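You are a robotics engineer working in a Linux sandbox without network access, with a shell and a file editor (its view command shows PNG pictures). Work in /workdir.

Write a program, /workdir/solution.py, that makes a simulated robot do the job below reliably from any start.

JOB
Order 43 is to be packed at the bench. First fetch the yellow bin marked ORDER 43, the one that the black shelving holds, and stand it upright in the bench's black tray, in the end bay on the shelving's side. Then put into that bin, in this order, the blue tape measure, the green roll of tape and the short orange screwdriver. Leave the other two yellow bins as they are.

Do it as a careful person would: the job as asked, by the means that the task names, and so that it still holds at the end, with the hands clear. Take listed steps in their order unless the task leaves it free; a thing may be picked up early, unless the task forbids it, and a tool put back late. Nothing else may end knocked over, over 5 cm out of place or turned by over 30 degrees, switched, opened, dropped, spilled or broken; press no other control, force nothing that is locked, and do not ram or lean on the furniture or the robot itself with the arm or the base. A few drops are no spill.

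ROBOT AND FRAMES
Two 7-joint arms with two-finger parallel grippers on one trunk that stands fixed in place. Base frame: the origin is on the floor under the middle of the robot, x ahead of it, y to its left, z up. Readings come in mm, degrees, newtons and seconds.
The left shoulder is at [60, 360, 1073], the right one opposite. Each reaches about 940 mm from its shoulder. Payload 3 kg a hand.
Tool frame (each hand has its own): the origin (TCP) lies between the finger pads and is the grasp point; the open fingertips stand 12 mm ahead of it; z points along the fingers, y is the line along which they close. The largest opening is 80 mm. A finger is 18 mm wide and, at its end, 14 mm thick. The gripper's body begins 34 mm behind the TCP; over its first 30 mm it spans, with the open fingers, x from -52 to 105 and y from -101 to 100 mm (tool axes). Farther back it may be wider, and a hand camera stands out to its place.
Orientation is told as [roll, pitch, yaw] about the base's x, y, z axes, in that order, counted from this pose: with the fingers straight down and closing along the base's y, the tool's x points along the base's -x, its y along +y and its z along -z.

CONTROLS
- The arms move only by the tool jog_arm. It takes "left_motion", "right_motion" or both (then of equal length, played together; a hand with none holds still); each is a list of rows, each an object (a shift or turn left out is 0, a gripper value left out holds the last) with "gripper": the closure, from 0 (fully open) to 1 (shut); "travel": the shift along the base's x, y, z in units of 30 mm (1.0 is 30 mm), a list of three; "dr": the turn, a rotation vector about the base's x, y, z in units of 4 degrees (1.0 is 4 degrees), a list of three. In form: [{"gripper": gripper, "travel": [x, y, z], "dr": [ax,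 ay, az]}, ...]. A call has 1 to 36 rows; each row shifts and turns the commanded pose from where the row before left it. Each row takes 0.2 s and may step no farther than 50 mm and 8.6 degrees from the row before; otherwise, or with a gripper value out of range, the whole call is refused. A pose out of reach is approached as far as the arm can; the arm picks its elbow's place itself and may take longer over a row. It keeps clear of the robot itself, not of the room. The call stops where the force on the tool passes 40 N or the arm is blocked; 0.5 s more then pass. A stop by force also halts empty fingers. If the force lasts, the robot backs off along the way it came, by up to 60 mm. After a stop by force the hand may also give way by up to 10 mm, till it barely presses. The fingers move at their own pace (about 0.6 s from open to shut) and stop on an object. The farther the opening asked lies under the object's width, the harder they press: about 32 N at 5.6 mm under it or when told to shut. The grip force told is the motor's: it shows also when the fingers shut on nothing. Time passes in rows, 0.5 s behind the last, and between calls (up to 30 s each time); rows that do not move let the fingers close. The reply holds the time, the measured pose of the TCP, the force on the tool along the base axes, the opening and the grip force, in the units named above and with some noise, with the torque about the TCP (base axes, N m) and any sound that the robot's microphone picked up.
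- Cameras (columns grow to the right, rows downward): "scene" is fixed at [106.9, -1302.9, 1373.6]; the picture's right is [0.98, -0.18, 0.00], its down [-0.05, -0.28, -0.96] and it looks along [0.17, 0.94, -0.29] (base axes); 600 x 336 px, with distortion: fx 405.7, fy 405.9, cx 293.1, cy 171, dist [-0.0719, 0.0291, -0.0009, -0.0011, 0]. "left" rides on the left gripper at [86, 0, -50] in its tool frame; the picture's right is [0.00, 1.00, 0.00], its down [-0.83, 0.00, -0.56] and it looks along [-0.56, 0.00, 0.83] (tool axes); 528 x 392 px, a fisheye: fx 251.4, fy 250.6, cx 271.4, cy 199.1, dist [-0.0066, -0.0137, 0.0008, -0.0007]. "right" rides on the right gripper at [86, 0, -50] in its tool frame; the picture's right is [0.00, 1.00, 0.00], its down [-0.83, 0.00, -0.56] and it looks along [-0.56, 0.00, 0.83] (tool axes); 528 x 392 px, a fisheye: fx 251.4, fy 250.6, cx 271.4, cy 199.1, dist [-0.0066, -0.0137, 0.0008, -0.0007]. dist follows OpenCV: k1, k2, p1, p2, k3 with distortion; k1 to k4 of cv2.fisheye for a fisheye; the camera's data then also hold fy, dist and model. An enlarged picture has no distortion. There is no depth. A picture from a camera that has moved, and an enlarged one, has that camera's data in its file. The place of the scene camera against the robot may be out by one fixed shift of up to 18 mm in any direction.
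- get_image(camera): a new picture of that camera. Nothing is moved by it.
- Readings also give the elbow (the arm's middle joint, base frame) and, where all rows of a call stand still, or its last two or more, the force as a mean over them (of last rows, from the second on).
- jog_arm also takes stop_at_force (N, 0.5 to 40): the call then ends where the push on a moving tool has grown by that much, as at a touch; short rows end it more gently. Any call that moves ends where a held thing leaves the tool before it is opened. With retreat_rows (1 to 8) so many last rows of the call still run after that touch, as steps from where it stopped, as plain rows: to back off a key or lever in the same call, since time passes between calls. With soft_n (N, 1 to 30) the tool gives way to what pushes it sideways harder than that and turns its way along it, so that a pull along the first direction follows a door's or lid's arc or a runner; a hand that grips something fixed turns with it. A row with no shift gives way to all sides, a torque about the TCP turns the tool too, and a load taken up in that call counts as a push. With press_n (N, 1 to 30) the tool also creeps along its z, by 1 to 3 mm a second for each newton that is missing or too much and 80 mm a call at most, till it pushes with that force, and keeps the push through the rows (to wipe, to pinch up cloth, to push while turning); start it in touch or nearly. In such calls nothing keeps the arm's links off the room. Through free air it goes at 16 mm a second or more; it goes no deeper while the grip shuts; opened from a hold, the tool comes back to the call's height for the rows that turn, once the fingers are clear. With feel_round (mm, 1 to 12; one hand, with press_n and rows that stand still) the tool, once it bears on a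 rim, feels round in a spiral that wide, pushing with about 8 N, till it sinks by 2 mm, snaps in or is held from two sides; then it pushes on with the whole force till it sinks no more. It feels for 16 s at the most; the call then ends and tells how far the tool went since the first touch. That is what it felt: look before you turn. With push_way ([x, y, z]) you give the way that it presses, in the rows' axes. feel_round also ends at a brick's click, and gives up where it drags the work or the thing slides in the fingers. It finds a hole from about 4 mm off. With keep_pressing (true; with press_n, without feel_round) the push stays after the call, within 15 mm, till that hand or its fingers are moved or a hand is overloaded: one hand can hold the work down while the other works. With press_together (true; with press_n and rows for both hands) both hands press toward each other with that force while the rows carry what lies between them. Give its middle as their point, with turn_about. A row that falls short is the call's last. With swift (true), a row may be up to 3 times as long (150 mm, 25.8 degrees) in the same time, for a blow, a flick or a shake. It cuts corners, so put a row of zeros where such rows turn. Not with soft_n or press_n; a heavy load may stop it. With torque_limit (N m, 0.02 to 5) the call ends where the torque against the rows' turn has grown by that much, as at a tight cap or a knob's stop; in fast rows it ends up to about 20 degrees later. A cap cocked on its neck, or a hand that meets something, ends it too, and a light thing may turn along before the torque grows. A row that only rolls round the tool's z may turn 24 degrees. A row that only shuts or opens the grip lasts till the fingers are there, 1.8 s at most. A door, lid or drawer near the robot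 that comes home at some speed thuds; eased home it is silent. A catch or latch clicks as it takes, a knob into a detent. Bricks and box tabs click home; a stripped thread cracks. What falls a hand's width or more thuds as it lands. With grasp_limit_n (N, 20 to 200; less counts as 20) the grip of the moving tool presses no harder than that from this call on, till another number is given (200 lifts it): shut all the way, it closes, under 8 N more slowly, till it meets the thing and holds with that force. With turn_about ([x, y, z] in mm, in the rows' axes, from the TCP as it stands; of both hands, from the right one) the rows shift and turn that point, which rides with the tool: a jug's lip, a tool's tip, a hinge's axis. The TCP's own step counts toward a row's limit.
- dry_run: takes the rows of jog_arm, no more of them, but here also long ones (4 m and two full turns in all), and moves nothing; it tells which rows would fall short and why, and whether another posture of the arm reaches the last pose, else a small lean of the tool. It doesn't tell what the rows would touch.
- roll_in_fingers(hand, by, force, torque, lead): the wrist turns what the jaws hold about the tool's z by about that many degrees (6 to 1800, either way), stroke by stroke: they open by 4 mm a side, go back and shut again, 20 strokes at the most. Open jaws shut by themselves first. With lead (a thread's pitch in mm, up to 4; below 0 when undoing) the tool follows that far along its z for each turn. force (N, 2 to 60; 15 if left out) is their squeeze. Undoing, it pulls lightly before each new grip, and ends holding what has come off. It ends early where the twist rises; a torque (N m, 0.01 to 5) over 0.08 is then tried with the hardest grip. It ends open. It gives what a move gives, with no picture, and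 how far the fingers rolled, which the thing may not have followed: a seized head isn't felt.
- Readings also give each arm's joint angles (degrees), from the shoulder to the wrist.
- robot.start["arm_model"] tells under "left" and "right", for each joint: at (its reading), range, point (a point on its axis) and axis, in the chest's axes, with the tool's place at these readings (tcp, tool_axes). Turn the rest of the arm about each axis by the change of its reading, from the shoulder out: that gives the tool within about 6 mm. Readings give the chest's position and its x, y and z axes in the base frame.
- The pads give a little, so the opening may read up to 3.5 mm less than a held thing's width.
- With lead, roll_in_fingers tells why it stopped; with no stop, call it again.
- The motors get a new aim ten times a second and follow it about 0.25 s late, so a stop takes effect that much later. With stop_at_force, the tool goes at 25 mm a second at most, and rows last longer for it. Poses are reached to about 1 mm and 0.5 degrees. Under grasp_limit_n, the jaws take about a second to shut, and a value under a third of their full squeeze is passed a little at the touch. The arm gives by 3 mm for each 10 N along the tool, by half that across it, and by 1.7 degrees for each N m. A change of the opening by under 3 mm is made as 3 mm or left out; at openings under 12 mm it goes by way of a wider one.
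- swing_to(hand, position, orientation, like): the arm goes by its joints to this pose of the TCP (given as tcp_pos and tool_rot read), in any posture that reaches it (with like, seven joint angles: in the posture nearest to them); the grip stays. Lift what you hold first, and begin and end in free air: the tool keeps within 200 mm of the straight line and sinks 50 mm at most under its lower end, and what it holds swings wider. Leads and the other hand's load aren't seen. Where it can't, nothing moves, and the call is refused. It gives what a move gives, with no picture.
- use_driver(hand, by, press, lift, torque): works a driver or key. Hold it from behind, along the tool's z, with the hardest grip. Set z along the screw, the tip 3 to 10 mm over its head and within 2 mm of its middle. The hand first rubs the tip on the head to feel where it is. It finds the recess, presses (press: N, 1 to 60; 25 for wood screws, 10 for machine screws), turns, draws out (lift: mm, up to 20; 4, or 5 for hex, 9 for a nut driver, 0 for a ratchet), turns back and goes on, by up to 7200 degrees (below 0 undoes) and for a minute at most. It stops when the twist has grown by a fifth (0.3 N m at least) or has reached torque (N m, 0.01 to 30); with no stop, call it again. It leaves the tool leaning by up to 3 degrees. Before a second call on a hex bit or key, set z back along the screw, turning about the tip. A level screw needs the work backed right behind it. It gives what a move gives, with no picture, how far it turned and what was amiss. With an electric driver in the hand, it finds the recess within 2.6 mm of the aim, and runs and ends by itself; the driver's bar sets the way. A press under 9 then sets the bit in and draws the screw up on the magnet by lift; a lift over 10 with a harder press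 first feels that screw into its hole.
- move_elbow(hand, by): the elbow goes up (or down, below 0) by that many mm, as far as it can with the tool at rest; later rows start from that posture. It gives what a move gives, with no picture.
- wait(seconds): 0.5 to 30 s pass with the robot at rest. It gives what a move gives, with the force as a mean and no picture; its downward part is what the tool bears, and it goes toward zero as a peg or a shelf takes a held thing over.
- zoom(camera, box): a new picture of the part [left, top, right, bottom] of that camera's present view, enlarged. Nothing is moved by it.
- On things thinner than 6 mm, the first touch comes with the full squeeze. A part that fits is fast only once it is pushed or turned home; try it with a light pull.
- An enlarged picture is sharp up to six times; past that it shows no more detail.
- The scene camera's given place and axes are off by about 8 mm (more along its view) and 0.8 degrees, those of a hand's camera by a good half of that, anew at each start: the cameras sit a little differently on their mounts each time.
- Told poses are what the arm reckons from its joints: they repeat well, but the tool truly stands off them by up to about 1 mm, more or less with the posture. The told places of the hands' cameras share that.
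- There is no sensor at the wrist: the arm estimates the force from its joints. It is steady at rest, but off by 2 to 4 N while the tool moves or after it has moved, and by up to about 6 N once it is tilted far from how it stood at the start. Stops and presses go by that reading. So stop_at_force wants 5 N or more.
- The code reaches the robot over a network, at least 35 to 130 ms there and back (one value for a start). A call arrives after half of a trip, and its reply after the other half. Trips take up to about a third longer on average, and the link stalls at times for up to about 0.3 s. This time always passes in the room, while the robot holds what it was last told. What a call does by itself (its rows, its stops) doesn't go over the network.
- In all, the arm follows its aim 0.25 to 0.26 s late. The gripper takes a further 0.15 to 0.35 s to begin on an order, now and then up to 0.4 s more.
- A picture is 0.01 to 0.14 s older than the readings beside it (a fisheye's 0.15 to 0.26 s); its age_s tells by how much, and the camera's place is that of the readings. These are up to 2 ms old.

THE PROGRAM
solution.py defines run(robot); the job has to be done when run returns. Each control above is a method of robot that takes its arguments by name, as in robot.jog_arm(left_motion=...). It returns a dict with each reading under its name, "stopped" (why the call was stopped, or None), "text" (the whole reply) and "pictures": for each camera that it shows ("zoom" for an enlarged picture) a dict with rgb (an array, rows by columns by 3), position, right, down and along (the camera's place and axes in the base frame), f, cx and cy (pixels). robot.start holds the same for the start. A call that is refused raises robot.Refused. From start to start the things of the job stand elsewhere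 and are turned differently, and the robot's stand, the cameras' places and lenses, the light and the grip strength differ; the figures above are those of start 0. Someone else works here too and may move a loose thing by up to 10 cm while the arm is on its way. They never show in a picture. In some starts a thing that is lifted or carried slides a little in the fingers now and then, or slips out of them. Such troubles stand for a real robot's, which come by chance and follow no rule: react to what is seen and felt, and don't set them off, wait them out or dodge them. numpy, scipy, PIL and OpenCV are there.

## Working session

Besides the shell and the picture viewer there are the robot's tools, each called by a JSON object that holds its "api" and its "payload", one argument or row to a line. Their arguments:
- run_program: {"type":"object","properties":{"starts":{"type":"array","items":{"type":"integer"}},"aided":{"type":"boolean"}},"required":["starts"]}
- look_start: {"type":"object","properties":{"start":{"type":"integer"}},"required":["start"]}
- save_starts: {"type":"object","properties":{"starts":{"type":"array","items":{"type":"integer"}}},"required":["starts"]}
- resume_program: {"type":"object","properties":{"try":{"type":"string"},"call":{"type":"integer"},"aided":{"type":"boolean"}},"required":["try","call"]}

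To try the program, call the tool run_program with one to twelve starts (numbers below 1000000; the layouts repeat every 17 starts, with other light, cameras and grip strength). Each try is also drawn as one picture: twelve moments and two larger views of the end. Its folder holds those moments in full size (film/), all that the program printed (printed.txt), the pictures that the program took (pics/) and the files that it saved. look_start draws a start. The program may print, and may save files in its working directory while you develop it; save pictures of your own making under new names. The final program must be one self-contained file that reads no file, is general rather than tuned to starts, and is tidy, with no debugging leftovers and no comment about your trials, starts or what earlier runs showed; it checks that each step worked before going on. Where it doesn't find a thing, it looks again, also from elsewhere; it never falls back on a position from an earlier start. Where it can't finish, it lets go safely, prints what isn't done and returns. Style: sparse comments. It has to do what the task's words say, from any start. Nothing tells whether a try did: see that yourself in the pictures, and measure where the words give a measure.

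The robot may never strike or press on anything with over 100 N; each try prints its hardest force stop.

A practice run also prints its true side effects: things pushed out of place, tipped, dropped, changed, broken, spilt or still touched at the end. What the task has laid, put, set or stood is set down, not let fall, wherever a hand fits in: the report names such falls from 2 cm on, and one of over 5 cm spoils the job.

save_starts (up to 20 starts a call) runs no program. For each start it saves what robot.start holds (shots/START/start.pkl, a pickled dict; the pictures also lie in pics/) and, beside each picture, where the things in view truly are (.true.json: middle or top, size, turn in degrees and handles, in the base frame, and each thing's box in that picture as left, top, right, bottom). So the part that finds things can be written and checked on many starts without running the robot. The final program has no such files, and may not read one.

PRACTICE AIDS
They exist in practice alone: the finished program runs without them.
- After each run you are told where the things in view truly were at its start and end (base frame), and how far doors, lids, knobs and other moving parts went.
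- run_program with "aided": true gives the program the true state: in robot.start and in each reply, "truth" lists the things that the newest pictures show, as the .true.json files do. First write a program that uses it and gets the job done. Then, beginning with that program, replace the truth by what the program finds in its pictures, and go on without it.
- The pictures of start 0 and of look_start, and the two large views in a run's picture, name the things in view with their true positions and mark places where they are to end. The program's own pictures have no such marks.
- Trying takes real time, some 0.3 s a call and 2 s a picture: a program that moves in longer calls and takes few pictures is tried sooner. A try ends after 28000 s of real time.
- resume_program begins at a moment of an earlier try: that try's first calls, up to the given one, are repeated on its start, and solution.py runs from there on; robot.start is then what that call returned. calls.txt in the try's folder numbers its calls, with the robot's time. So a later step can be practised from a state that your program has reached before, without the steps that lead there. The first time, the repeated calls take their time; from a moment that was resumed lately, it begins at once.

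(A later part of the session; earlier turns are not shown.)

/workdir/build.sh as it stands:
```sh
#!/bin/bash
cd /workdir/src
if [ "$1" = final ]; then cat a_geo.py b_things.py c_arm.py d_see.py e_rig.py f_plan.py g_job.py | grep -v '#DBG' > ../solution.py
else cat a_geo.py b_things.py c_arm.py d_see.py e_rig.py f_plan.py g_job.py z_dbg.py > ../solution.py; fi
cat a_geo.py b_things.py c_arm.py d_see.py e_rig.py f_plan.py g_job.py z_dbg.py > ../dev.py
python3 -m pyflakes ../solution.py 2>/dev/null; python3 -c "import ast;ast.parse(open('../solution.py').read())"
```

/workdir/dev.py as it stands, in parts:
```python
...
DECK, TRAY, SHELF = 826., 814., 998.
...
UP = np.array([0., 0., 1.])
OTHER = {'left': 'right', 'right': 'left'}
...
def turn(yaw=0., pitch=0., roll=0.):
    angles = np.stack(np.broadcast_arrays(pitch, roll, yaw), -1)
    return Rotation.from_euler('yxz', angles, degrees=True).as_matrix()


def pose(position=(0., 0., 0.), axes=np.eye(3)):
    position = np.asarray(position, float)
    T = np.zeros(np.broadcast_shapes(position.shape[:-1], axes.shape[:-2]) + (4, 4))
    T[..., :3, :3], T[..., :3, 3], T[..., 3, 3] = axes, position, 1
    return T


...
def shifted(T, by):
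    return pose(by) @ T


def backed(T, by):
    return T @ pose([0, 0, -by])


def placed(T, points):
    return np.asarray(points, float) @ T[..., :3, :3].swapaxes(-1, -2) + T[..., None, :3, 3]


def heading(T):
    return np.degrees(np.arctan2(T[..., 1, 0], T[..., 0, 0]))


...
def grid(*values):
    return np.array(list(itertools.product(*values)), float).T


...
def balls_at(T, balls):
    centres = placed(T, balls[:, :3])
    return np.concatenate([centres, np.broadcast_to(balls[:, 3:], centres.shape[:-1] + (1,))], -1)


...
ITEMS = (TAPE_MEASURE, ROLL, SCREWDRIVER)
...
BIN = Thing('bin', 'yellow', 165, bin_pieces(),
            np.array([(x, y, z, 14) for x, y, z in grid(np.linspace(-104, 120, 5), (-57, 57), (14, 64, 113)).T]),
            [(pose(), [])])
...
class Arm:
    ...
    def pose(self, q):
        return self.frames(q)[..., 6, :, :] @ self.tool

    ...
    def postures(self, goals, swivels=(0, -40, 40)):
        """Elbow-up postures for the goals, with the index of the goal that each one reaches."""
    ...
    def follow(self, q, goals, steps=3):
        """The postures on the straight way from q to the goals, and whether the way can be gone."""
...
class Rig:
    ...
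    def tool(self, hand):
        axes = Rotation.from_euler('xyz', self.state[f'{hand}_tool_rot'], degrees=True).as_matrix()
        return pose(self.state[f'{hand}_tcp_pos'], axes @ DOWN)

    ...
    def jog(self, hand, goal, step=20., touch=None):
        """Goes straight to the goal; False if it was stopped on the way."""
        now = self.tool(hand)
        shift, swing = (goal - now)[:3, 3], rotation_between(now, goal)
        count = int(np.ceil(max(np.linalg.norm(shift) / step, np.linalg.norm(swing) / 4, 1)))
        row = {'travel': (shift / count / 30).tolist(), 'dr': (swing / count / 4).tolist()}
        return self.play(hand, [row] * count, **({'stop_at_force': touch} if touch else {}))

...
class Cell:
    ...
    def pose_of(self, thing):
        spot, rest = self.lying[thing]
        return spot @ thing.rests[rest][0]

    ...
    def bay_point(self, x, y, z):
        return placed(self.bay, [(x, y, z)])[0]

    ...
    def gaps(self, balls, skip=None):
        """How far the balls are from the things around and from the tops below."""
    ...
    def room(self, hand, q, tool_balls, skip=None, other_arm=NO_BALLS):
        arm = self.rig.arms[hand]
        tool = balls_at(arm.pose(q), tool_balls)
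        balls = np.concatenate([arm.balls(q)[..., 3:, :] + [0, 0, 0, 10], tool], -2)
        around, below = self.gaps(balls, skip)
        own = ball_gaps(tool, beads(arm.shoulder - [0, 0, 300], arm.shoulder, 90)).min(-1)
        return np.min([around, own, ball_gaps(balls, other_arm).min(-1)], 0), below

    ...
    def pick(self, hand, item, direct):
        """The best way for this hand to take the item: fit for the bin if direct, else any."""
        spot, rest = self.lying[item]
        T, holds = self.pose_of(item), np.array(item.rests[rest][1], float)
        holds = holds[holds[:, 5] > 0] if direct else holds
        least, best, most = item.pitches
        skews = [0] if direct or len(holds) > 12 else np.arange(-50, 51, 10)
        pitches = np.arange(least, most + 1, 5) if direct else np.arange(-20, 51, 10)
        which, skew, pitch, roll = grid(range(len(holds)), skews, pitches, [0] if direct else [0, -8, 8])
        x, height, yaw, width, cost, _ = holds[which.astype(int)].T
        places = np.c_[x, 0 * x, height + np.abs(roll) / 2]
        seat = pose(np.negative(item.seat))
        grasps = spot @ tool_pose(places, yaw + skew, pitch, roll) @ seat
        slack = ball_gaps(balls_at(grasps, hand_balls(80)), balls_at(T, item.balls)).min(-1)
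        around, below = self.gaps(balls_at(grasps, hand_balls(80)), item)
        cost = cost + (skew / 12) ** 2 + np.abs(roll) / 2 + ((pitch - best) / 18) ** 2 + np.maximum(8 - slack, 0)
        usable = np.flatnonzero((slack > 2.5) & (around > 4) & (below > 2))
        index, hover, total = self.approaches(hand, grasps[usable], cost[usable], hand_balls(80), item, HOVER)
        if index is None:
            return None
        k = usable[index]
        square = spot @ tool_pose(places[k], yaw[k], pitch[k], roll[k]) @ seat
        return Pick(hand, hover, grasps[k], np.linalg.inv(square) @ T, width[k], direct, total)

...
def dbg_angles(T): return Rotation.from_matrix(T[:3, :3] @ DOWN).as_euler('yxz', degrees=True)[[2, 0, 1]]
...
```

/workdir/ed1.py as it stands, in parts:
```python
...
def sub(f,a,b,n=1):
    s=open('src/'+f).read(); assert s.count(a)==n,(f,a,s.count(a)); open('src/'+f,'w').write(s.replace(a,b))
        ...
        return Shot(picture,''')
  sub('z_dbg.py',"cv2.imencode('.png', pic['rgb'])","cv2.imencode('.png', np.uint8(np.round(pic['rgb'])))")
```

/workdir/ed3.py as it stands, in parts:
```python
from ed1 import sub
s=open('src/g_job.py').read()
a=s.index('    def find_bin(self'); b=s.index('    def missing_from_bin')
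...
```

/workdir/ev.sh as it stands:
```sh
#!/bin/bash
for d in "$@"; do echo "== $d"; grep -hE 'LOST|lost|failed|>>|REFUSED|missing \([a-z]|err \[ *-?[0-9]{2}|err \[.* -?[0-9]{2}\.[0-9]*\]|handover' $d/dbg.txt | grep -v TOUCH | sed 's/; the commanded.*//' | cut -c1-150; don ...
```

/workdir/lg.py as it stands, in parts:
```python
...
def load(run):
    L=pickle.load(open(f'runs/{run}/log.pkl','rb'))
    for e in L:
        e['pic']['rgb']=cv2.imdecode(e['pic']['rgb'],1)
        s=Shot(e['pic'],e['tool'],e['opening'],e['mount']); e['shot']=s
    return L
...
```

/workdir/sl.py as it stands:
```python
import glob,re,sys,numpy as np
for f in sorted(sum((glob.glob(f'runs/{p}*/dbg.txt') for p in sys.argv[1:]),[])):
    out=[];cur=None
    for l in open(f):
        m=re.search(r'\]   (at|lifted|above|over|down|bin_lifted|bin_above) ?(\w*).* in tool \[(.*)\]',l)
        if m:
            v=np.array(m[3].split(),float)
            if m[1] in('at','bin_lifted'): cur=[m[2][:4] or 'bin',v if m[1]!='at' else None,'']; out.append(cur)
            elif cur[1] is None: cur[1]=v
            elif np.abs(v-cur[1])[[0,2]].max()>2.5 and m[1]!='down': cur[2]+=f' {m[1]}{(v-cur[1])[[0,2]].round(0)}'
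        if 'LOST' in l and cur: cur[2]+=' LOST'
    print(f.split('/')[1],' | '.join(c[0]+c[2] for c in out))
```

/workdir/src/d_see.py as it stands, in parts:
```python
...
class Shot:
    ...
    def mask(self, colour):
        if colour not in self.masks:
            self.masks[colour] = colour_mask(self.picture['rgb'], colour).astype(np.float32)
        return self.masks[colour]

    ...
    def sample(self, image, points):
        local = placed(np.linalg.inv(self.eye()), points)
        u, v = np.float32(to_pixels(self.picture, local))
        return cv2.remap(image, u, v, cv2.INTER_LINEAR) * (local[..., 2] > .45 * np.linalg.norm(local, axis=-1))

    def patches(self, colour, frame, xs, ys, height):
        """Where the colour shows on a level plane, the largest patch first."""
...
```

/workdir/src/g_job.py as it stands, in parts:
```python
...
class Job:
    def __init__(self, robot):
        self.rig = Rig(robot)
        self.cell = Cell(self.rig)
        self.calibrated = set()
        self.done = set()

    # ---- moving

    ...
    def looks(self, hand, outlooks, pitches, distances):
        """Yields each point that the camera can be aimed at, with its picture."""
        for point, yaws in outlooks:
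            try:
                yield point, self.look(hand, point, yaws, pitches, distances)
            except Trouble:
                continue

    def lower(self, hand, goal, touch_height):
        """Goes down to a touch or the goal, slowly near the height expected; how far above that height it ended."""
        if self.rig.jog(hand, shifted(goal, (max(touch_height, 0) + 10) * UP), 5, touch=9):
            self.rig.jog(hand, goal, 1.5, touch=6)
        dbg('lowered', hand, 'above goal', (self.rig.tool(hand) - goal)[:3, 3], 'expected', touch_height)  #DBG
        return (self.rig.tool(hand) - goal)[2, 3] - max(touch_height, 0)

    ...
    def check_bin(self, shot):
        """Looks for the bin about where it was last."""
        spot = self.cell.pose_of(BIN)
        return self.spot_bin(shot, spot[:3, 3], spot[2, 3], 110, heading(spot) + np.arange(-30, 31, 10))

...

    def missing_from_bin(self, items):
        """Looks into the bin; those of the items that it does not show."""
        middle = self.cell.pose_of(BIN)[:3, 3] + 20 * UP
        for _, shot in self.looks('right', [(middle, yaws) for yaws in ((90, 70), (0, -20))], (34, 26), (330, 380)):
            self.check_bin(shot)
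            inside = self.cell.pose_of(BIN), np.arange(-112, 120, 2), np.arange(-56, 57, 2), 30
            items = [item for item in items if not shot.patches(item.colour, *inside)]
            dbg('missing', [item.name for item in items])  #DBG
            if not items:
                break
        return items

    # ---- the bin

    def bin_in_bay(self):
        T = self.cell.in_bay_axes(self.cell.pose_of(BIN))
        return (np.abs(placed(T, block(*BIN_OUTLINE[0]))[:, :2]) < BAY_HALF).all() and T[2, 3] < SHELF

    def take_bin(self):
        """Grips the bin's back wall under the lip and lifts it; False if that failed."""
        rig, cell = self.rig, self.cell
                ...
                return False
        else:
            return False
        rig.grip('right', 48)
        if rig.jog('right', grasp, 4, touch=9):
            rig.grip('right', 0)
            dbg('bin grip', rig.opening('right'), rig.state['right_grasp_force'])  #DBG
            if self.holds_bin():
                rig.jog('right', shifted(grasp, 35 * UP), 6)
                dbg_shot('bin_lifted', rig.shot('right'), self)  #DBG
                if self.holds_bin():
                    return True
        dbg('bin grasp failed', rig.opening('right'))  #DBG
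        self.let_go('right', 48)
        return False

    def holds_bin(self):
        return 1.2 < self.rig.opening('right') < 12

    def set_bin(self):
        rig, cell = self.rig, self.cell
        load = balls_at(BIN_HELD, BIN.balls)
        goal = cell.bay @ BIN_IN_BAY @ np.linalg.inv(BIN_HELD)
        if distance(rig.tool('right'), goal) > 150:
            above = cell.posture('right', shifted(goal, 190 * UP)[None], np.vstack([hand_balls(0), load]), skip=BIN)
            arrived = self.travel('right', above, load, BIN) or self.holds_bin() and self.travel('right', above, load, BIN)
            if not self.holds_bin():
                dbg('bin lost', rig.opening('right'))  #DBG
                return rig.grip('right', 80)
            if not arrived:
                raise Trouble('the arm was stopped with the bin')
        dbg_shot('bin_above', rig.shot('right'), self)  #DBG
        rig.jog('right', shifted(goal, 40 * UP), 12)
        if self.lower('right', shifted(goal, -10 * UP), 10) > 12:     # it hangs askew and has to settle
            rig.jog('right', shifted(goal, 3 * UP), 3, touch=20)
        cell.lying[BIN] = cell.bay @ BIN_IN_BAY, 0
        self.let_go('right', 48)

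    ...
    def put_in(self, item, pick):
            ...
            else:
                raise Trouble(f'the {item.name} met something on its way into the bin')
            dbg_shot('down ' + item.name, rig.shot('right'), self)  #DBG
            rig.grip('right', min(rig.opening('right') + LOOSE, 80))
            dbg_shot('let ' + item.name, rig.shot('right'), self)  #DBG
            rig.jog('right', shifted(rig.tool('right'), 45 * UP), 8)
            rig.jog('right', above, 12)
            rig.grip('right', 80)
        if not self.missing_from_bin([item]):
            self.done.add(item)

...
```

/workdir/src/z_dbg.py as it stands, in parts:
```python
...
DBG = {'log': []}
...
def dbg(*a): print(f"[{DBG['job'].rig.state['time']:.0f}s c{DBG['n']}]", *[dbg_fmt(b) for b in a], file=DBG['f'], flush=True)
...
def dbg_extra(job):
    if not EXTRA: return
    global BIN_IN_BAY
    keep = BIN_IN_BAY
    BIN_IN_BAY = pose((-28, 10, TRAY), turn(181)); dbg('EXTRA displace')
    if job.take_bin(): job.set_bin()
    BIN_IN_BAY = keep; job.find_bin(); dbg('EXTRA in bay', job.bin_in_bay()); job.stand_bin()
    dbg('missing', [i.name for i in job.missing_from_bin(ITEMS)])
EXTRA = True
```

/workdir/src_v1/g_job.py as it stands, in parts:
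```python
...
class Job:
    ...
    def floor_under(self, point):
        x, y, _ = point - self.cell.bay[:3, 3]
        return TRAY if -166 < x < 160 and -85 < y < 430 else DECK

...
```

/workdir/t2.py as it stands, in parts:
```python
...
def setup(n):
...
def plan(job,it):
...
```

```bash
cd /workdir; cat > ed5.py <<'E'
from ed1 import sub
s=open('src/g_job.py').read()
a=s.index('    def missing_from_bin'); b=s.index('    # ---- the bin')
s=s[:a]+'''    def seen_in_bin(self, item):
        """Looks into the bin for the item's colour, or for a part of the floor that is newly hidden."""
        middle = self.cell.pose_of(BIN)[:3, 3] + 20 * UP
        floor = grid(np.arange(-100, 110, 4), np.arange(-48, 49, 4), [12]).T
        for _, shot in self.looks('right', [(middle, yaws) for yaws in ((90, 70), (0, -20))], (34, 26), (330, 380)):
            self.check_bin(shot)
            T = self.cell.pose_of(BIN)
            coloured = shot.patches(item.colour, T, np.arange(-112, 120, 2), np.arange(-56, 57, 2), 30)
            hidden = 1 - shot.sample(shot.mask('yellow'), placed(T, floor)[None]).mean()
            dbg('in bin', item.name, len(coloured), hidden)  #DBG
            if coloured or hidden > self.floor_hidden + .05:
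                self.floor_hidden = hidden
                return True
        return False

'''+s[b:]
open('src/g_job.py','w').write(s)
sub('g_job.py','if not self.missing_from_bin([item]):','if self.seen_in_bin(item):')
sub('g_job.py','''        self.done = set()
''','''        self.done = set()
        self.floor_hidden = 0.
''')
sub('g_job.py','''                rig.jog('right', shifted(grasp, 35 * UP), 6)
''','''                rig.jog('right', shifted(grasp, self.bin_lift() * UP), 6)
''')
sub('g_job.py','''    def holds_bin(self):''','''    def bin_lift(self):
        """A bin with things in it is slid, not lifted."""
        return 3 if self.done - {BIN} else 38

    def holds_bin(self):''')
sub('g_job.py','''        rig.jog('right', shifted(goal, 40 * UP), 12)
        if self.lower('right', shifted(goal, -10 * UP), 10) > 12:     # it hangs askew and has to settle
''','''        rig.jog('right', shifted(goal, self.bin_lift() * UP), 8)
        if self.lower('right', shifted(goal, -10 * UP), 10) > 12:     # it hangs askew and has to settle
''')
sub('g_job.py','''        if self.rig.jog(hand, shifted(goal, (max(touch_height, 0) + 10) * UP), 5, touch=9):
''','''        near = shifted(goal, (max(touch_height, 0) + 10) * UP)
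        if self.rig.tool(hand)[2, 3] < near[2, 3] or self.rig.jog(hand, near, 5, touch=9):
''')
sub('z_dbg.py',"    dbg('missing', [i.name for i in job.missing_from_bin(ITEMS)])\n","")
E
python3 ed5.py; ./build.sh; cat > t16.py <<'E'
from t2 import *
from multiprocessing import Pool
def one(a):
    n,k,seed=a; cv2.setNumThreads(1); rng=np.random.default_rng([n,k,seed]); job=setup(n); cell=job.cell; it=ITEMS[k]
    for o in ITEMS[:k]: del cell.lying[o]
    spot=cell.lying[it][0]
    for _ in range(100):
        a=rng.uniform(0,7); s=pose(spot[:3,3]+np.r_[np.cos(a),np.sin(a),0]*rng.uniform(40,100),turn(rng.uniform(-15,15))@spot[:3,:3])
        x,y,_=s[:3,3]-cell.bay[:3,3]; s[2,3]=cell.floor_under(s[:3,3]); cell.lying[it]=s,0
        if 195<x<480 and -60<y<540 and cell.gaps(balls_at(cell.pose_of(it),it.balls),it)[0]>8: break
    t=time.time()
    try: o=plan(job,it)
    except Trouble as e: o=' TROUBLE '+str(e)
    return f"{n} {k} {seed} {it.name[:4]} bay{cell.bay[:2,3]} at {x:.0f} {y:.0f} {heading(s):.0f} {o} {time.time()-t:.1f}s"
if __name__=='__main__':
    jobs=[(n,k,s) for s in range(int(sys.argv[1]),int(sys.argv[2])) for n in range(17) for k in range(3)]
    for o in Pool(2).imap(one,jobs): print(o,flush=True)
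E
export OMP_NUM_THREADS=1 OPENBLAS_NUM_THREADS=1; time python3 t16.py 0 6 > o1.txt; wc -l o1.txt; grep -E 'TROUBLE|NOT' o1.txt | cut -c1-170; awk '{print $NF}' o1.txt | sort -n | tail -3
```

```text
306 o1.txt
0 1 0 roll bay[ 483. -256.] at 427 269 1  TROUBLE the roll of tape lies where no hand can take it 0.7s
1 0 0 tape bay[ 483. -256.] at 478 129 175  TROUBLE the tape measure lies where no hand can take it 0.8s
0 0 2 tape bay[ 483. -256.] at 468 179 89  TROUBLE the tape measure lies where no hand can take it 1.9s
16 1 2 roll bay[ 483. -256.] at 474 406 -9  TROUBLE the roll of tape lies where no hand can take it 1.0s
0 0 3 tape bay[ 483. -256.] at 464 170 95  TROUBLE the tape measure lies where no hand can take it 1.4s
0 1 3 roll bay[ 483. -256.] at 434 269 -18  TROUBLE the roll of tape lies where no hand can take it 0.7s
1 1 3 roll bay[ 483. -256.] at 420 99 92  TROUBLE the roll of tape lies where no hand can take it 0.2s
7 2 3 scre bay[ 483. -256.] at 476 174 -14  TROUBLE the screwdriver lies where no hand can take it 1.1s
0 0 4 tape bay[ 483. -256.] at 459 180 95  TROUBLE the tape measure lies where no hand can take it 1.4s
1 0 4 tape bay[ 483. -256.] at 479 131 170  TROUBLE the tape measure lies where no hand can take it 0.7s
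0 0 5 tape bay[ 483. -256.] at 453 161 92  TROUBLE the tape measure lies where no hand can take it 1.4s
1 0 5 tape bay[ 483. -256.] at 472 110 -172  TROUBLE the tape measure lies where no hand can take it 0.4s
2.4s
2.4s
2.6s
real	1m51.405s
user	3m33.318s
sys	0m5.240s
```

```bash
cd /workdir; export OMP_NUM_THREADS=1 OPENBLAS_NUM_THREADS=1; cat > t17.py <<'E'
from t2 import *
import re
for n in range(17):
    job=setup(n); print(n,[int(min(np.linalg.norm(job.cell.pose_of(it)[:3,3]-job.rig.arms[h].shoulder) for h in OTHER)) for it in ITEMS],end='; ')
E
python3 t17.py; echo; grep -h -B1 -A0 "err" runs/0[12]*/dbg.txt >/dev/null; cat > t18.py <<'E'
from t16 import *
L=[tuple(map(int,l.split()[:3])) for l in open('o1.txt') if 'TROUBLE' in l]
for o in Pool(2).imap(one,L): print(o[:200],flush=True)
E
sed -i 's/np.arange(-20, 51, 10)/np.arange(-20, 81, 10)/' dev.py; python3 t18.py; ./build.sh
```

```text
0 [889, 881, 725]; 1 [897, 807, 759]; 2 [794, 845, 693]; 3 [849, 833, 863]; 4 [703, 901, 856]; 5 [886, 907, 844]; 6 [650, 876, 704]; 7 [696, 787, 924]; 8 [830, 702, 907]; 9 [836, 736, 913]; 10 [684, 722, 924]; 11 [720, 752, 891]; 12 [836, 906, 742]; 13 [711, 834, 932]; 14 [808, 890, 777]; 15 [632, 740, 880]; 16 [694, 874, 752]; 
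0 1 0 roll bay[ 483. -256.] at 427 269 1  TROUBLE the roll of tape lies where no hand can take it 0.7s
1 0 0 tape bay[ 483. -256.] at 478 129 175  TROUBLE the tape measure lies where no hand can take it 0.9s
0 0 2 tape bay[ 483. -256.] at 468 179 89  TROUBLE the tape measure lies where no hand can take it 1.7s
16 1 2 roll bay[ 483. -256.] at 474 406 -9  TROUBLE the roll of tape lies where no hand can take it 1.1s
0 0 3 tape bay[ 483. -256.] at 464 170 95  TROUBLE the tape measure lies where no hand can take it 1.6s
0 1 3 roll bay[ 483. -256.] at 434 269 -18  TROUBLE the roll of tape lies where no hand can take it 0.7s
1 1 3 roll bay[ 483. -256.] at 420 99 92  TROUBLE the roll of tape lies where no hand can take it 0.2s
7 2 3 scre bay[ 483. -256.] at 476 174 -14  TROUBLE the screwdriver lies where no hand can take it 1.1s
0 0 4 tape bay[ 483. -256.] at 459 180 95  TROUBLE the tape measure lies where no hand can take it 1.7s
1 0 4 tape bay[ 483. -256.] at 479 131 170  TROUBLE the tape measure lies where no hand can take it 0.9s
0 0 5 tape bay[ 483. -256.] at 453 161 92  TROUBLE the tape measure lies where no hand can take it 1.5s
1 0 5 tape bay[ 483. -256.] at 472 110 -172  TROUBLE the tape measure lies where no hand can take it 0.6s
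```

```bash
cd /workdir; sed -i 's/^EXTRA = True/EXTRA = False/' src/z_dbg.py; sed -i 's/    if not EXTRA: return/    if not EXTRA and job.cell.bay[0, 3] < 460: return/' src/z_dbg.py; ./build.sh
```

```text
(no output)
```

{"api": "run_program", "payload": {
  "starts": [200,201,202,203,204,205,206,207,208,209,210,211],
  "aided": true
}}

```text
start 200: the program ran to its end; ended at 380 s after 244 calls; force stops 0; side effects: none; picture: runs/022_start200/film.png
truly, at the start (base frame, mm): parts bin middle [120.0, -783.0, 1061.0], turned -179.0 degrees; right tray bay top [433.0, -256.0, 814.0], turned -90.0 degrees; tape measure middle [709.0, -161.0, 859.0], turned 28.0 degrees; insulating tape middle [839.0, 179.0, 835.0], turned 117.0 degrees; stubby screwdriver middle [898.0, 23.0, 842.0], turned 156.0 degrees
truly, at the end (base frame, mm): parts bin middle [440.0, -255.0, 877.0], turned 90.0 degrees; right tray bay top [433.0, -256.0, 814.0], turned -90.0 degrees; tape measure middle [365.0, -273.0, 851.0], turned 90.0 degrees; yellow bin top [454.0, -255.0, 818.0], turned 90.0 degrees; insulating tape middle [449.0, -280.0, 827.0], turned -14.0 degrees; stubby screwdriver middle [449.0, -266.0, 849.0], turned 89.0 degrees
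truly, parts that move: clamp lever turns from 0 (shut) to 75 (open) degrees: 0 at the start, 0 to 0 on the way, 0 at the end; tablet holder slides from 0 (shut) to 60 (open) mm: -0 at the start, -0 to -0 on the way, -0 at the end
Order 43 is packed.

start 201: the program ran to its end; ended at 342 s after 220 calls; force stops 0; side effects: none; picture: runs/022_start201/film.png
truly, at the start (base frame, mm): parts bin middle [120.0, -833.0, 1061.0], turned -179.0 degrees; right tray bay top [433.0, -306.0, 814.0], turned -90.0 degrees; tape measure middle [755.0, -7.0, 859.0], turned 28.0 degrees; yellow bin top [120.0, -819.0, 1002.0], turned -179.0 degrees; insulating tape middle [868.0, -71.0, 835.0], turned -98.0 degrees; stubby screwdriver middle [747.0, -80.0, 842.0], turned -6.0 degrees
truly, at the end (base frame, mm): parts bin middle [442.0, -308.0, 877.0], turned 90.0 degrees; right tray bay top [433.0, -306.0, 814.0], turned -90.0 degrees; tape measure middle [368.0, -326.0, 851.0], turned 91.0 degrees; yellow bin top [455.0, -308.0, 818.0], turned 90.0 degrees; insulating tape middle [451.0, -333.0, 827.0], turned 170.0 degrees; stubby screwdriver middle [450.0, -319.0, 849.0], turned 93.0 degrees; tare key middle [272.0, 550.0, 869.0], slid to -0.0 (shut 0.0, open 2.0)
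truly, parts that move: tare key slides from 0 (shut) to 2 (open) mm: -0 at the start, -0 to -0 on the way, -0 at the end; clamp lever turns from 0 (shut) to 75 (open) degrees: 0 at the start, 0 to 0 on the way, 0 at the end; tablet holder slides from 0 (shut) to 60 (open) mm: -0 at the start, -0 to -0 on the way, -0 at the end
Order 43 is packed.

start 202: the program ran to its end; ended at 292 s after 192 calls; force stops 0; side effects: none; picture: runs/022_start202/film.png
truly, at the start (base frame, mm): parts bin middle [120.0, -833.0, 1061.0], turned -179.0 degrees; right tray bay top [433.0, -306.0, 814.0], turned -90.0 degrees; tape measure middle [631.0, -190.0, 861.0], turned -148.0 degrees; yellow bin top [120.0, -819.0, 1002.0], turned -179.0 degrees; insulating tape middle [677.0, -27.0, 835.0], turned -33.0 degrees; stubby screwdriver middle [863.0, -83.0, 842.0], turned 120.0 degrees
truly, at the end (base frame, mm): parts bin middle [442.0, -305.0, 877.0], turned 90.0 degrees; right tray bay top [433.0, -306.0, 814.0], turned -90.0 degrees; tape measure middle [367.0, -328.0, 851.0], turned -90.0 degrees; yellow bin top [456.0, -305.0, 818.0], turned 90.0 degrees; insulating tape middle [449.0, -330.0, 827.0], turned -62.0 degrees; stubby screwdriver middle [449.0, -316.0, 850.0], turned 92.0 degrees; tare key middle [272.0, 550.0, 869.0], slid to -0.0 (shut 0.0, open 2.0)
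truly, parts that move: tare key slides from 0 (shut) to 2 (open) mm: -0 at the start, -0 to -0 on the way, -0 at the end; clamp lever turns from 0 (shut) to 75 (open) degrees: 0 at the start, 0 to 0 on the way, 0 at the end; tablet holder slides from 0 (shut) to 60 (open) mm: -0 at the start, -0 to -0 on the way, -0 at the end
Order 43 is packed.

start 203: the program ran to its end; ended at 506 s after 333 calls; force stops 0; side effects: none; picture: runs/022_start203/film.png
truly, at the start (base frame, mm): parts bin middle [170.0, -783.0, 1061.0], turned -179.0 degrees; right tray bay top [483.0, -256.0, 814.0], turned -90.0 degrees; tape measure middle [687.0, -150.0, 859.0], turned 103.0 degrees; yellow bin top [170.0, -769.0, 1002.0], turned -179.0 degrees; insulating tape middle [882.0, 179.0, 835.0], turned 3.0 degrees; stubby screwdriver middle [681.0, -3.0, 842.0], turned 98.0 degrees
truly, at the end (base frame, mm): parts bin middle [494.0, -257.0, 877.0], turned 90.0 degrees; right tray bay top [483.0, -256.0, 814.0], turned -90.0 degrees; tape measure middle [422.0, -275.0, 851.0], turned 90.0 degrees; yellow bin top [508.0, -257.0, 818.0], turned 90.0 degrees; insulating tape middle [503.0, -282.0, 827.0], turned -120.0 degrees; stubby screwdriver middle [503.0, -268.0, 850.0], turned 91.0 degrees
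truly, parts that move: clamp lever turns from 0 (shut) to 75 (open) degrees: 0 at the start, 0 to 0 on the way, 0 at the end; tablet holder slides from 0 (shut) to 60 (open) mm: -0 at the start, -0 to -0 on the way, -0 at the end
Order 43 is packed.

start 204: the program ran to its end; ended at 482 s after 312 calls; force stops 0; side effects: none; picture: runs/022_start204/film.png
truly, at the start (base frame, mm): parts bin middle [170.0, -783.0, 1061.0], turned -179.0 degrees; right tray bay top [483.0, -256.0, 814.0], turned -90.0 degrees; tape measure middle [889.0, -117.0, 859.0], turned 85.0 degrees; yellow bin top [170.0, -769.0, 1002.0], turned -179.0 degrees; insulating tape middle [837.0, 17.0, 835.0], turned -8.0 degrees; stubby screwdriver middle [721.0, 172.0, 842.0], turned -127.0 degrees
truly, at the end (base frame, mm): parts bin middle [492.0, -256.0, 877.0], turned 90.0 degrees; right tray bay top [483.0, -256.0, 814.0], turned -90.0 degrees; tape measure middle [416.0, -276.0, 851.0], turned 90.0 degrees; yellow bin top [505.0, -256.0, 818.0], turned 90.0 degrees; insulating tape middle [499.0, -280.0, 827.0], turned -123.0 degrees; stubby screwdriver middle [500.0, -265.0, 852.0], turned 93.0 degrees
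truly, parts that move: clamp lever turns from 0 (shut) to 75 (open) degrees: 0 at the start, 0 to 0 on the way, 0 at the end; tablet holder slides from 0 (shut) to 60 (open) mm: -0 at the start, -0 to -0 on the way, -0 at the end; remote power key slides from 0 (shut) to 2 (open) mm: -0 at the start, -0 to -0 on the way, -0 at the end
Order 43 is packed.

start 205: the program ran to its end; ended at 469 s after 316 calls; force stops 0; side effects: none; picture: runs/022_start205/film.png
truly, at the start (base frame, mm): parts bin middle [170.0, -783.0, 1061.0], turned -179.0 degrees; right tray bay top [483.0, -256.0, 814.0], turned -90.0 degrees; tape measure middle [906.0, -148.0, 859.0], turned 177.0 degrees; yellow bin top [170.0, -769.0, 1002.0], turned -179.0 degrees; insulating tape middle [816.0, -205.0, 835.0], turned 103.0 degrees; stubby screwdriver middle [730.0, -87.0, 842.0], turned -109.0 degrees
truly, at the end (base frame, mm): parts bin middle [494.0, -256.0, 877.0], turned 90.0 degrees; right tray bay top [483.0, -256.0, 814.0], turned -90.0 degrees; tape measure middle [420.0, -276.0, 851.0], turned 90.0 degrees; yellow bin top [507.0, -256.0, 818.0], turned 90.0 degrees; insulating tape middle [504.0, -279.0, 827.0], turned -135.0 degrees; stubby screwdriver middle [503.0, -267.0, 842.0], turned 91.0 degrees
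truly, parts that move: clamp lever turns from 0 (shut) to 75 (open) degrees: 0 at the start, 0 to 0 on the way, 0 at the end; tablet holder slides from 0 (shut) to 60 (open) mm: -0 at the start, -0 to -0 on the way, -0 at the end
Order 43 is packed.

start 206: the program ran to its end; ended at 346 s after 224 calls; force stops 0; side effects: none; picture: runs/022_start206/film.png
truly, at the start (base frame, mm): parts bin middle [120.0, -833.0, 1061.0], turned -179.0 degrees; right tray bay top [433.0, -306.0, 814.0], turned -90.0 degrees; tape measure middle [771.0, -76.0, 859.0], turned -138.0 degrees; insulating tape middle [832.0, 111.0, 835.0], turned -86.0 degrees; stubby screwdriver middle [637.0, 53.0, 842.0], turned -7.0 degrees
truly, at the end (base frame, mm): parts bin middle [441.0, -306.0, 877.0], turned 90.0 degrees; right tray bay top [433.0, -306.0, 814.0], turned -90.0 degrees; tape measure middle [364.0, -322.0, 851.0], turned -90.0 degrees; yellow bin top [454.0, -306.0, 818.0], turned 90.0 degrees; insulating tape middle [448.0, -331.0, 827.0], turned 150.0 degrees; stubby screwdriver middle [448.0, -313.0, 854.0], turned 88.0 degrees
truly, parts that move: tare key slides from 0 (shut) to 2 (open) mm: -0 at the start, -0 to -0 on the way, -0 at the end; clamp lever turns from 0 (shut) to 75 (open) degrees: 0 at the start, 0 to 0 on the way, 0 at the end; tablet holder slides from 0 (shut) to 60 (open) mm: -0 at the start, -0 to -0 on the way, -0 at the end
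Order 43 is packed.

start 207: the program ran to its end; ended at 337 s after 215 calls; force stops 0; side effects: none; picture: runs/022_start207/film.png
truly, at the start (base frame, mm): parts bin middle [120.0, -833.0, 1061.0], turned -179.0 degrees; right tray bay top [433.0, -306.0, 814.0], turned -90.0 degrees; tape measure middle [812.0, 28.0, 859.0], turned 2.0 degrees; yellow bin top [120.0, -819.0, 1002.0], turned -179.0 degrees; insulating tape middle [803.0, -66.0, 835.0], turned 115.0 degrees; stubby screwdriver middle [864.0, 145.0, 842.0], turned -135.0 degrees
truly, at the end (base frame, mm): parts bin middle [442.0, -308.0, 877.0], turned 90.0 degrees; right tray bay top [433.0, -306.0, 814.0], turned -90.0 degrees; tape measure middle [366.0, -328.0, 851.0], turned -89.0 degrees; yellow bin top [455.0, -308.0, 818.0], turned 90.0 degrees; insulating tape middle [450.0, -336.0, 827.0], turned 53.0 degrees; stubby screwdriver middle [451.0, -320.0, 853.0], turned 94.0 degrees
truly, parts that move: tare key slides from 0 (shut) to 2 (open) mm: -0 at the start, -0 to -0 on the way, -0 at the end; clamp lever turns from 0 (shut) to 75 (open) degrees: 0 at the start, 0 to 0 on the way, 0 at the end; tablet holder slides from 0 (shut) to 60 (open) mm: -0 at the start, -0 to -0 on the way, -0 at the end
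Order 43 is packed.

start 208: the program ran to its end; ended at 305 s after 199 calls; force stops 0; side effects: none; picture: runs/022_start208/film.png
truly, at the start (base frame, mm): parts bin middle [120.0, -833.0, 1061.0], turned -179.0 degrees; right tray bay top [433.0, -306.0, 814.0], turned -90.0 degrees; tape measure middle [643.0, -29.0, 859.0], turned 28.0 degrees; insulating tape middle [877.0, -63.0, 835.0], turned -63.0 degrees; stubby screwdriver middle [831.0, 67.0, 842.0], turned 41.0 degrees
truly, at the end (base frame, mm): parts bin middle [441.0, -306.0, 877.0], turned 90.0 degrees; right tray bay top [433.0, -306.0, 814.0], turned -90.0 degrees; tape measure middle [366.0, -326.0, 851.0], turned 90.0 degrees; yellow bin top [455.0, -306.0, 818.0], turned 90.0 degrees; insulating tape middle [450.0, -334.0, 827.0], turned -154.0 degrees; stubby screwdriver middle [448.0, -314.0, 854.0], turned 90.0 degrees; tare key middle [273.0, 550.0, 869.0], slid to -0.0 (shut 0.0, open 2.0)
truly, parts that move: tare key slides from 0 (shut) to 2 (open) mm: -0 at the start, -0 to -0 on the way, -0 at the end; clamp lever turns from 0 (shut) to 75 (open) degrees: 0 at the start, 0 to 0 on the way, 0 at the end; tablet holder slides from 0 (shut) to 60 (open) mm: -0 at the start, -0 to -0 on the way, -0 at the end
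Order 43 is packed.

start 209: the program ran to its end; ended at 342 s after 226 calls; force stops 0; side effects: none; picture: runs/022_start209/film.png
truly, at the start (base frame, mm): parts bin middle [120.0, -833.0, 1061.0], turned -179.0 degrees; right tray bay top [433.0, -306.0, 814.0], turned -90.0 degrees; tape measure middle [889.0, -129.0, 859.0], turned -168.0 degrees; yellow bin top [120.0, -819.0, 1002.0], turned -179.0 degrees; insulating tape middle [905.0, 129.0, 835.0], turned 24.0 degrees; stubby screwdriver middle [810.0, -50.0, 842.0], turned 81.0 degrees
truly, at the end (base frame, mm): parts bin middle [444.0, -304.0, 877.0], turned 90.0 degrees; right tray bay top [433.0, -306.0, 814.0], turned -90.0 degrees; tape measure middle [371.0, -323.0, 851.0], turned 90.0 degrees; yellow bin top [458.0, -304.0, 818.0], turned 90.0 degrees; insulating tape middle [455.0, -328.0, 827.0], turned -23.0 degrees; stubby screwdriver middle [454.0, -314.0, 850.0], turned 93.0 degrees
truly, parts that move: tare key slides from 0 (shut) to 2 (open) mm: -0 at the start, -0 to -0 on the way, -0 at the end; clamp lever turns from 0 (shut) to 75 (open) degrees: 0 at the start, 0 to 0 on the way, 0 at the end; tablet power key slides from 0 (shut) to 2 (open) mm: -0 at the start, -0 to -0 on the way, -0 at the end; tablet holder slides from 0 (shut) to 60 (open) mm: -0 at the start, -0 to -0 on the way, -0 at the end
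Order 43 is packed.

start 210: the program ran to its end; ended at 275 s after 172 calls; force stops 0; side effects: none; picture: runs/022_start210/film.png
truly, at the start (base frame, mm): parts bin middle [120.0, -833.0, 1061.0], turned -179.0 degrees; right tray bay top [433.0, -306.0, 814.0], turned -90.0 degrees; tape measure middle [650.0, -190.0, 859.0], turned -160.0 degrees; yellow bin top [120.0, -819.0, 1002.0], turned -179.0 degrees; insulating tape middle [832.0, -19.0, 835.0], turned 136.0 degrees; stubby screwdriver middle [647.0, -47.0, 842.0], turned -127.0 degrees
truly, at the end (base frame, mm): parts bin middle [442.0, -307.0, 877.0], turned 90.0 degrees; right tray bay top [433.0, -306.0, 814.0], turned -90.0 degrees; tape measure middle [366.0, -326.0, 851.0], turned -90.0 degrees; yellow bin top [455.0, -307.0, 818.0], turned 90.0 degrees; insulating tape middle [449.0, -333.0, 827.0], turned 29.0 degrees; stubby screwdriver middle [449.0, -319.0, 850.0], turned 93.0 degrees; tare key middle [272.0, 550.0, 869.0], slid to -0.0 (shut 0.0, open 2.0)
truly, parts that move: tare key slides from 0 (shut) to 2 (open) mm: -0 at the start, -0 to -0 on the way, -0 at the end; clamp lever turns from 0 (shut) to 75 (open) degrees: 0 at the start, 0 to 0 on the way, 0 at the end; tablet holder slides from 0 (shut) to 60 (open) mm: -0 at the start, -0 to -0 on the way, -0 at the end
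Order 43 is packed.

start 211: the program ran to its end; ended at 373 s after 247 calls; force stops 0; side effects: none; picture: runs/022_start211/film.png
truly, at the start (base frame, mm): parts bin middle [170.0, -783.0, 1061.0], turned -179.0 degrees; right tray bay top [483.0, -256.0, 814.0], turned -90.0 degrees; tape measure middle [681.0, -127.0, 861.0], turned 40.0 degrees; yellow bin top [170.0, -769.0, 1002.0], turned -179.0 degrees; insulating tape middle [725.0, 10.0, 835.0], turned 47.0 degrees; stubby screwdriver middle [911.0, -83.0, 842.0], turned -16.0 degrees
truly, at the end (base frame, mm): parts bin middle [493.0, -253.0, 877.0], turned 90.0 degrees; right tray bay top [483.0, -256.0, 814.0], turned -90.0 degrees; tape measure middle [417.0, -275.0, 851.0], turned 90.0 degrees; yellow bin top [506.0, -253.0, 818.0], turned 90.0 degrees; insulating tape middle [500.0, -280.0, 827.0], turned -2.0 degrees; stubby screwdriver middle [501.0, -262.0, 853.0], turned 91.0 degrees
truly, parts that move: clamp lever turns from 0 (shut) to 75 (open) degrees: 0 at the start, 0 to 0 on the way, 0 at the end; tablet holder slides from 0 (shut) to 60 (open) mm: -0 at the start, -0 to -0 on the way, -0 at the end
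Order 43 is packed.
```

```bash
cd /workdir; ./ev.sh runs/022_* | grep -v handover; python3 sl.py 022 | sed 's/true/bin/g'; cat > mv.py <<'E'
# jumps of lying things between looks that the robot did not make
import glob,pickle,sys,numpy as np
for d in sorted(sum((glob.glob(f'runs/{p}*/log.pkl') for p in sys.argv[1:]),[])):
    last={}
    for e in pickle.load(open(d,'rb')):
        for k,key in (('tape measure','tape measure'),('insulating tape','roll of tape'),('stubby screwdriver','screwdriver'),('parts bin','bin')):
            if e['tag'] in ('at '+key,key+'_lifted',key+'_above','lifted '+key,'above '+key,'over '+key,'down '+key,'let '+key): last.pop(k,None); continue
            for t in e['truth'] or []:
                if t['name']==k and not (k=='parts bin' and abs(t['yaw']+90)<5 and t['centre'][1]>-150):
                    c=np.array(t['centre'])
                    if k in last and np.linalg.norm(c-last[k][0])>8 and abs(c[2]-last[k][0][2])<15: print(d.split('/')[1],e['n'],e['tag'],'|',k,last[k][0],'by',c-last[k][0],t['yaw']-last[k][1],'tcp dist',np.linalg.norm(e['tool'][:3,3]-c).round())
                    last[k]=c,t['yaw']
E
python3 mv.py 01 02
```

```text
== runs/022_start200
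== runs/022_start201
[121s c74] >> swing_to stopped (right hand): the held thing left the tool
[123s c74] LOST [753.1  -9.4 960.2]
[214s c134] >> jog_arm stopped in row 5 (right hand): the held thing left the tool
[216s c134] LOST [866.2 -72.5 868. ]
== runs/022_start202
== runs/022_start203
[163s c99] >> swing_to stopped (right hand): the held thing left the tool
[165s c99] LOST [784.6 -97.7 936.9]
== runs/022_start204
== runs/022_start205
[337s c223] >> swing_to stopped (right hand): the held thing left the tool
[338s c223] LOST [ 737.4 -110.6  935.8]
== runs/022_start206
== runs/022_start207
== runs/022_start208
== runs/022_start209
== runs/022_start210
== runs/022_start211
022_start200 bin | tape | roll | roll | scre | scre
022_start201 bin | tape LOST | tape | roll LOST | roll | scre
022_start202 bin | tape | roll | scre | scre
022_start203 bin | tape | tape LOST | tape | roll | roll | scre | scre | bin | bin
022_start204 bin | tape | tape | roll | scre | scre | scre | bin | bin
022_start205 bin | tape | tape | roll | scre | scre LOST | scre | bin | bin
022_start206 bin | tape | roll | roll | scre
022_start207 bin | tape | roll | scre | scre
022_start208 bin | bin | tape | roll | scre
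022_start209 bin | tape | roll | roll | scre
022_start210 bin | tape | roll | scre
022_start211 bin | tape | roll | scre | scre | bin | bin
011_start4 68 bin_shake | parts bin [ 119. -841. 1106.] by [  0.   6. -12.] 0.0 tcp dist 138.0
011_start4 70 bin_shake | parts bin [ 119. -835. 1094.] by [16. 10. -8.] -358.0 tcp dist 134.0
017_start13 197 seen screwdriver | stubby screwdriver [898.  23. 842.] by [-17.  64.   0.] 7.0 tcp dist 93.0
021_start1 213 bin_lifted | tape measure [ 416. -279.  851.] by [11. -1.  3.] 0.0 tcp dist 208.0
021_start1 226 seen bin | tape measure [ 427. -280.  854.] by [-52.  13.  -3.] 1.0 tcp dist 313.0
021_start1 240 bin_lifted | tape measure [ 375. -267.  851.] by [11. -1.  3.] 1.0 tcp dist 208.0
021_start1 253 seen bin | tape measure [ 386. -268.  854.] by [28. -8. -3.] -2.0 tcp dist 304.0
021_start111 123 seen roll of tape | insulating tape [690. -61. 835.] by [61. 20.  0.] 4.0 tcp dist 89.0
021_start111 292 bin_lifted | tape measure [ 370. -324.  851.] by [14. -2.  3.] 0.0 tcp dist 208.0
021_start111 305 seen bin | tape measure [ 384. -326.  854.] by [-53.   8.  -3.] 1.0 tcp dist 312.0
021_start111 319 bin_lifted | tape measure [ 331. -318.  851.] by [15.  0.  3.] 0.0 tcp dist 207.0
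021_start111 332 seen bin | tape measure [ 346. -318.  854.] by [21. -6. -3.] -2.0 tcp dist 305.0
021_start115 113 seen roll of tape | insulating tape [839. 179. 835.] by [-5. 84.  0.] -6.0 tcp dist 107.0
021_start115 262 bin_lifted | tape measure [ 367. -271.  851.] by [11.  1.  5.] 0.0 tcp dist 207.0
021_start115 275 seen bin | tape measure [ 379. -270.  854.] by [-50.   5.  -3.] 1.0 tcp dist 313.0
021_start115 289 bin_lifted | tape measure [ 329. -265.  851.] by [13.  1.  7.] 0.0 tcp dist 206.0
021_start115 302 seen bin | tape measure [ 343. -264.  855.] by [24. -9. -4.] -1.0 tcp dist 305.0
021_start127 155 seen screwdriver | stubby screwdriver [870.  24. 842.] by [ 7. 82.  0.] -9.0 tcp dist 82.0
021_start127 248 bin_lifted | tape measure [ 366. -326.  851.] by [ 8. -3. 14.] 0.0 tcp dist 207.0
021_start127 261 seen bin | tape measure [ 375. -329.  863.] by [-47.  14. -12.] 0.0 tcp dist 313.0
021_start127 288 seen bin | tape measure [ 336. -320.  865.] by [ 31.  -4. -14.] -2.0 tcp dist 305.0
022_start203 306 seen bin | tape measure [ 422. -273.  852.] by [-39.   9.  -1.] 1.0 tcp dist 313.0
022_start203 306 seen bin | insulating tape [ 505. -281.  828.] by [-39.  10.  -1.] 1.0 tcp dist 329.0
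022_start203 306 seen bin | stubby screwdriver [ 504. -267.  851.] by [-38.  11.  -1.] 1.0 tcp dist 312.0
022_start203 332 seen bin | tape measure [ 384. -264.  852.] by [ 38. -11.  -1.] -1.0 tcp dist 305.0
022_start203 332 seen bin | insulating tape [ 466. -270.  829.] by [ 37. -12.  -2.] -1.0 tcp dist 331.0
022_start203 332 seen bin | stubby screwdriver [ 465. -256.  851.] by [ 38. -12.  -1.] -1.0 tcp dist 314.0
022_start204 285 seen bin | tape measure [ 414. -273.  852.] by [-36.   7.  -1.] 2.0 tcp dist 312.0
022_start204 285 seen bin | insulating tape [ 497. -279.  828.] by [-35.   9.  -1.] 1.0 tcp dist 328.0
022_start204 285 seen bin | stubby screwdriver [ 497. -263.  853.] by [-35.   9.  -1.] 1.0 tcp dist 310.0
022_start204 311 seen bin | tape measure [ 377. -267.  852.] by [39. -9. -1.] -1.0 tcp dist 303.0
022_start204 311 seen bin | insulating tape [ 460. -270.  829.] by [ 39. -10.  -2.] -1.0 tcp dist 329.0
022_start204 311 seen bin | stubby screwdriver [ 460. -255.  853.] by [ 40. -10.  -1.] -1.0 tcp dist 311.0
022_start205 164 seen screwdriver | stubby screwdriver [730. -87. 842.] by [-52.  65.   0.] -2.0 tcp dist 123.0
022_start205 289 seen bin | tape measure [ 417. -275.  852.] by [-35.   9.  -1.] 1.0 tcp dist 312.0
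022_start205 289 seen bin | insulating tape [ 501. -278.  828.] by [-35.  10.  -1.] 1.0 tcp dist 329.0
022_start205 289 seen bin | stubby screwdriver [ 500. -266.  844.] by [-35.  10.  -1.] 1.0 tcp dist 318.0
022_start205 315 seen bin | tape measure [ 382. -266.  852.] by [ 38. -10.  -1.] -1.0 tcp dist 304.0
022_start205 315 seen bin | insulating tape [ 465. -268.  829.] by [ 39. -11.  -2.] -1.0 tcp dist 331.0
022_start205 315 seen bin | stubby screwdriver [ 464. -257.  844.] by [ 39. -10.  -2.] 0.0 tcp dist 320.0
022_start206 183 seen screwdriver | stubby screwdriver [637.  53. 842.] by [ 34. -67.   0.] -2.0 tcp dist 97.0
022_start209 148 seen roll of tape | insulating tape [788.  87. 835.] by [-35.  37.   0.] 11.0 tcp dist 76.0
022_start211 220 seen bin | tape measure [ 415. -277.  852.] by [-36.   9.  -1.] 1.0 tcp dist 311.0
022_start211 220 seen bin | insulating tape [ 499. -282.  829.] by [-36.  11.  -2.] 1.0 tcp dist 327.0
022_start211 220 seen bin | stubby screwdriver [ 499. -264.  855.] by [-36.  10.  -2.] 0.0 tcp dist 309.0
022_start211 246 seen bin | tape measure [ 378. -268.  852.] by [39. -7. -1.] -1.0 tcp dist 304.0
022_start211 246 seen bin | insulating tape [ 462. -271.  828.] by [38. -9. -1.] -1.0 tcp dist 330.0
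022_start211 246 seen bin | stubby screwdriver [ 462. -254.  854.] by [39. -8. -1.] -1.0 tcp dist 311.0
```

```bash
cd /workdir; export OMP_NUM_THREADS=1 OPENBLAS_NUM_THREADS=1; cat > t19.py <<'E'
from t2 import *
import dev
for n,k,x,y,yaw in ((1,1,420,99,0),(0,1,427,269,0),(16,1,474,406,0),(0,0,453,161,92),(1,0,472,110,-172),(7,2,476,174,-14)):
    job=setup(n); cell=job.cell; it=ITEMS[k]
    for o in ITEMS[:k]: del cell.lying[o]
    cell.lying[it]=pose(cell.bay_point(x,y,DECK),turn(yaw)),0
    for hand in OTHER:
        arm=job.rig.arms[hand]
        if hand=='right' and k==1 and x==420: print(arm.low,arm.high)
        def ap(hand,grasps,costs,balls,skip,back):
            o=f'{n} {it.name[:4]} {hand} d{np.linalg.norm(cell.pose_of(it)[:3,3]-arm.shoulder):.0f} usable {len(grasps)}'
            if len(grasps):
                A=np.array([dbg_angles(g) for g in grasps]); q,i=arm.postures(grasps); o+=f' pitch {A[:,1].min():.0f}..{A[:,1].max():.0f} ik {len(q)}'
                if len(q):
                    way,good=arm.follow(q,backed(grasps[i],back)); a,b=np.min(cell.room(hand,way,balls,skip),-1)
                    o+=f' good {good.sum()} bend {way[:,-1,3].max():.0f} around {a.max():.0f} below {b.max():.0f} {A[i[a.argmax()]]} {q[a.argmax()]}'
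            print(o); return None,None,np.inf
        cell.approaches=ap; cell.pick(hand,it,False)
E
python3 t19.py
```

```text
1 roll left d1017 usable 128 pitch -20..50 ik 0
[-156.  -91. -156.   35. -156.  -25. -203.] [156.  91. 156. 166. 156. 173. 113.]
1 roll right d899 usable 128 pitch -20..50 ik 33 good 33 bend 86 around -3 below 6 [140.  40.  -8.] [  2.4  73.4  32.9  48.5 -80.2  52.1 -83.5]
0 roll left d948 usable 792 pitch -20..50 ik 1 good 1 bend 81 around -52 below 3 [170.  50.   8.] [  20.9   83.     0.8   35.9  -20.    11.4 -147.8]
0 roll right d958 usable 792 pitch -20..50 ik 0
16 roll left d951 usable 792 pitch -20..50 ik 0
16 roll right d1059 usable 792 pitch -20..50 ik 0
0 tape left d1010 usable 1664 pitch -20..50 ik 0
0 tape right d940 usable 1664 pitch -20..50 ik 4 good 4 bend 81 around -22 below 21 [-178.   50.   -8.] [  18.2   79.5   -5.2   39.5  -16.5   11.7 -144. ]
1 tape left d1050 usable 419 pitch -20..50 ik 0
1 tape right d945 usable 419 pitch -20..50 ik 0
7 scre left d1028 usable 1532 pitch -20..50 ik 0
7 scre right d969 usable 1532 pitch -20..50 ik 0
```

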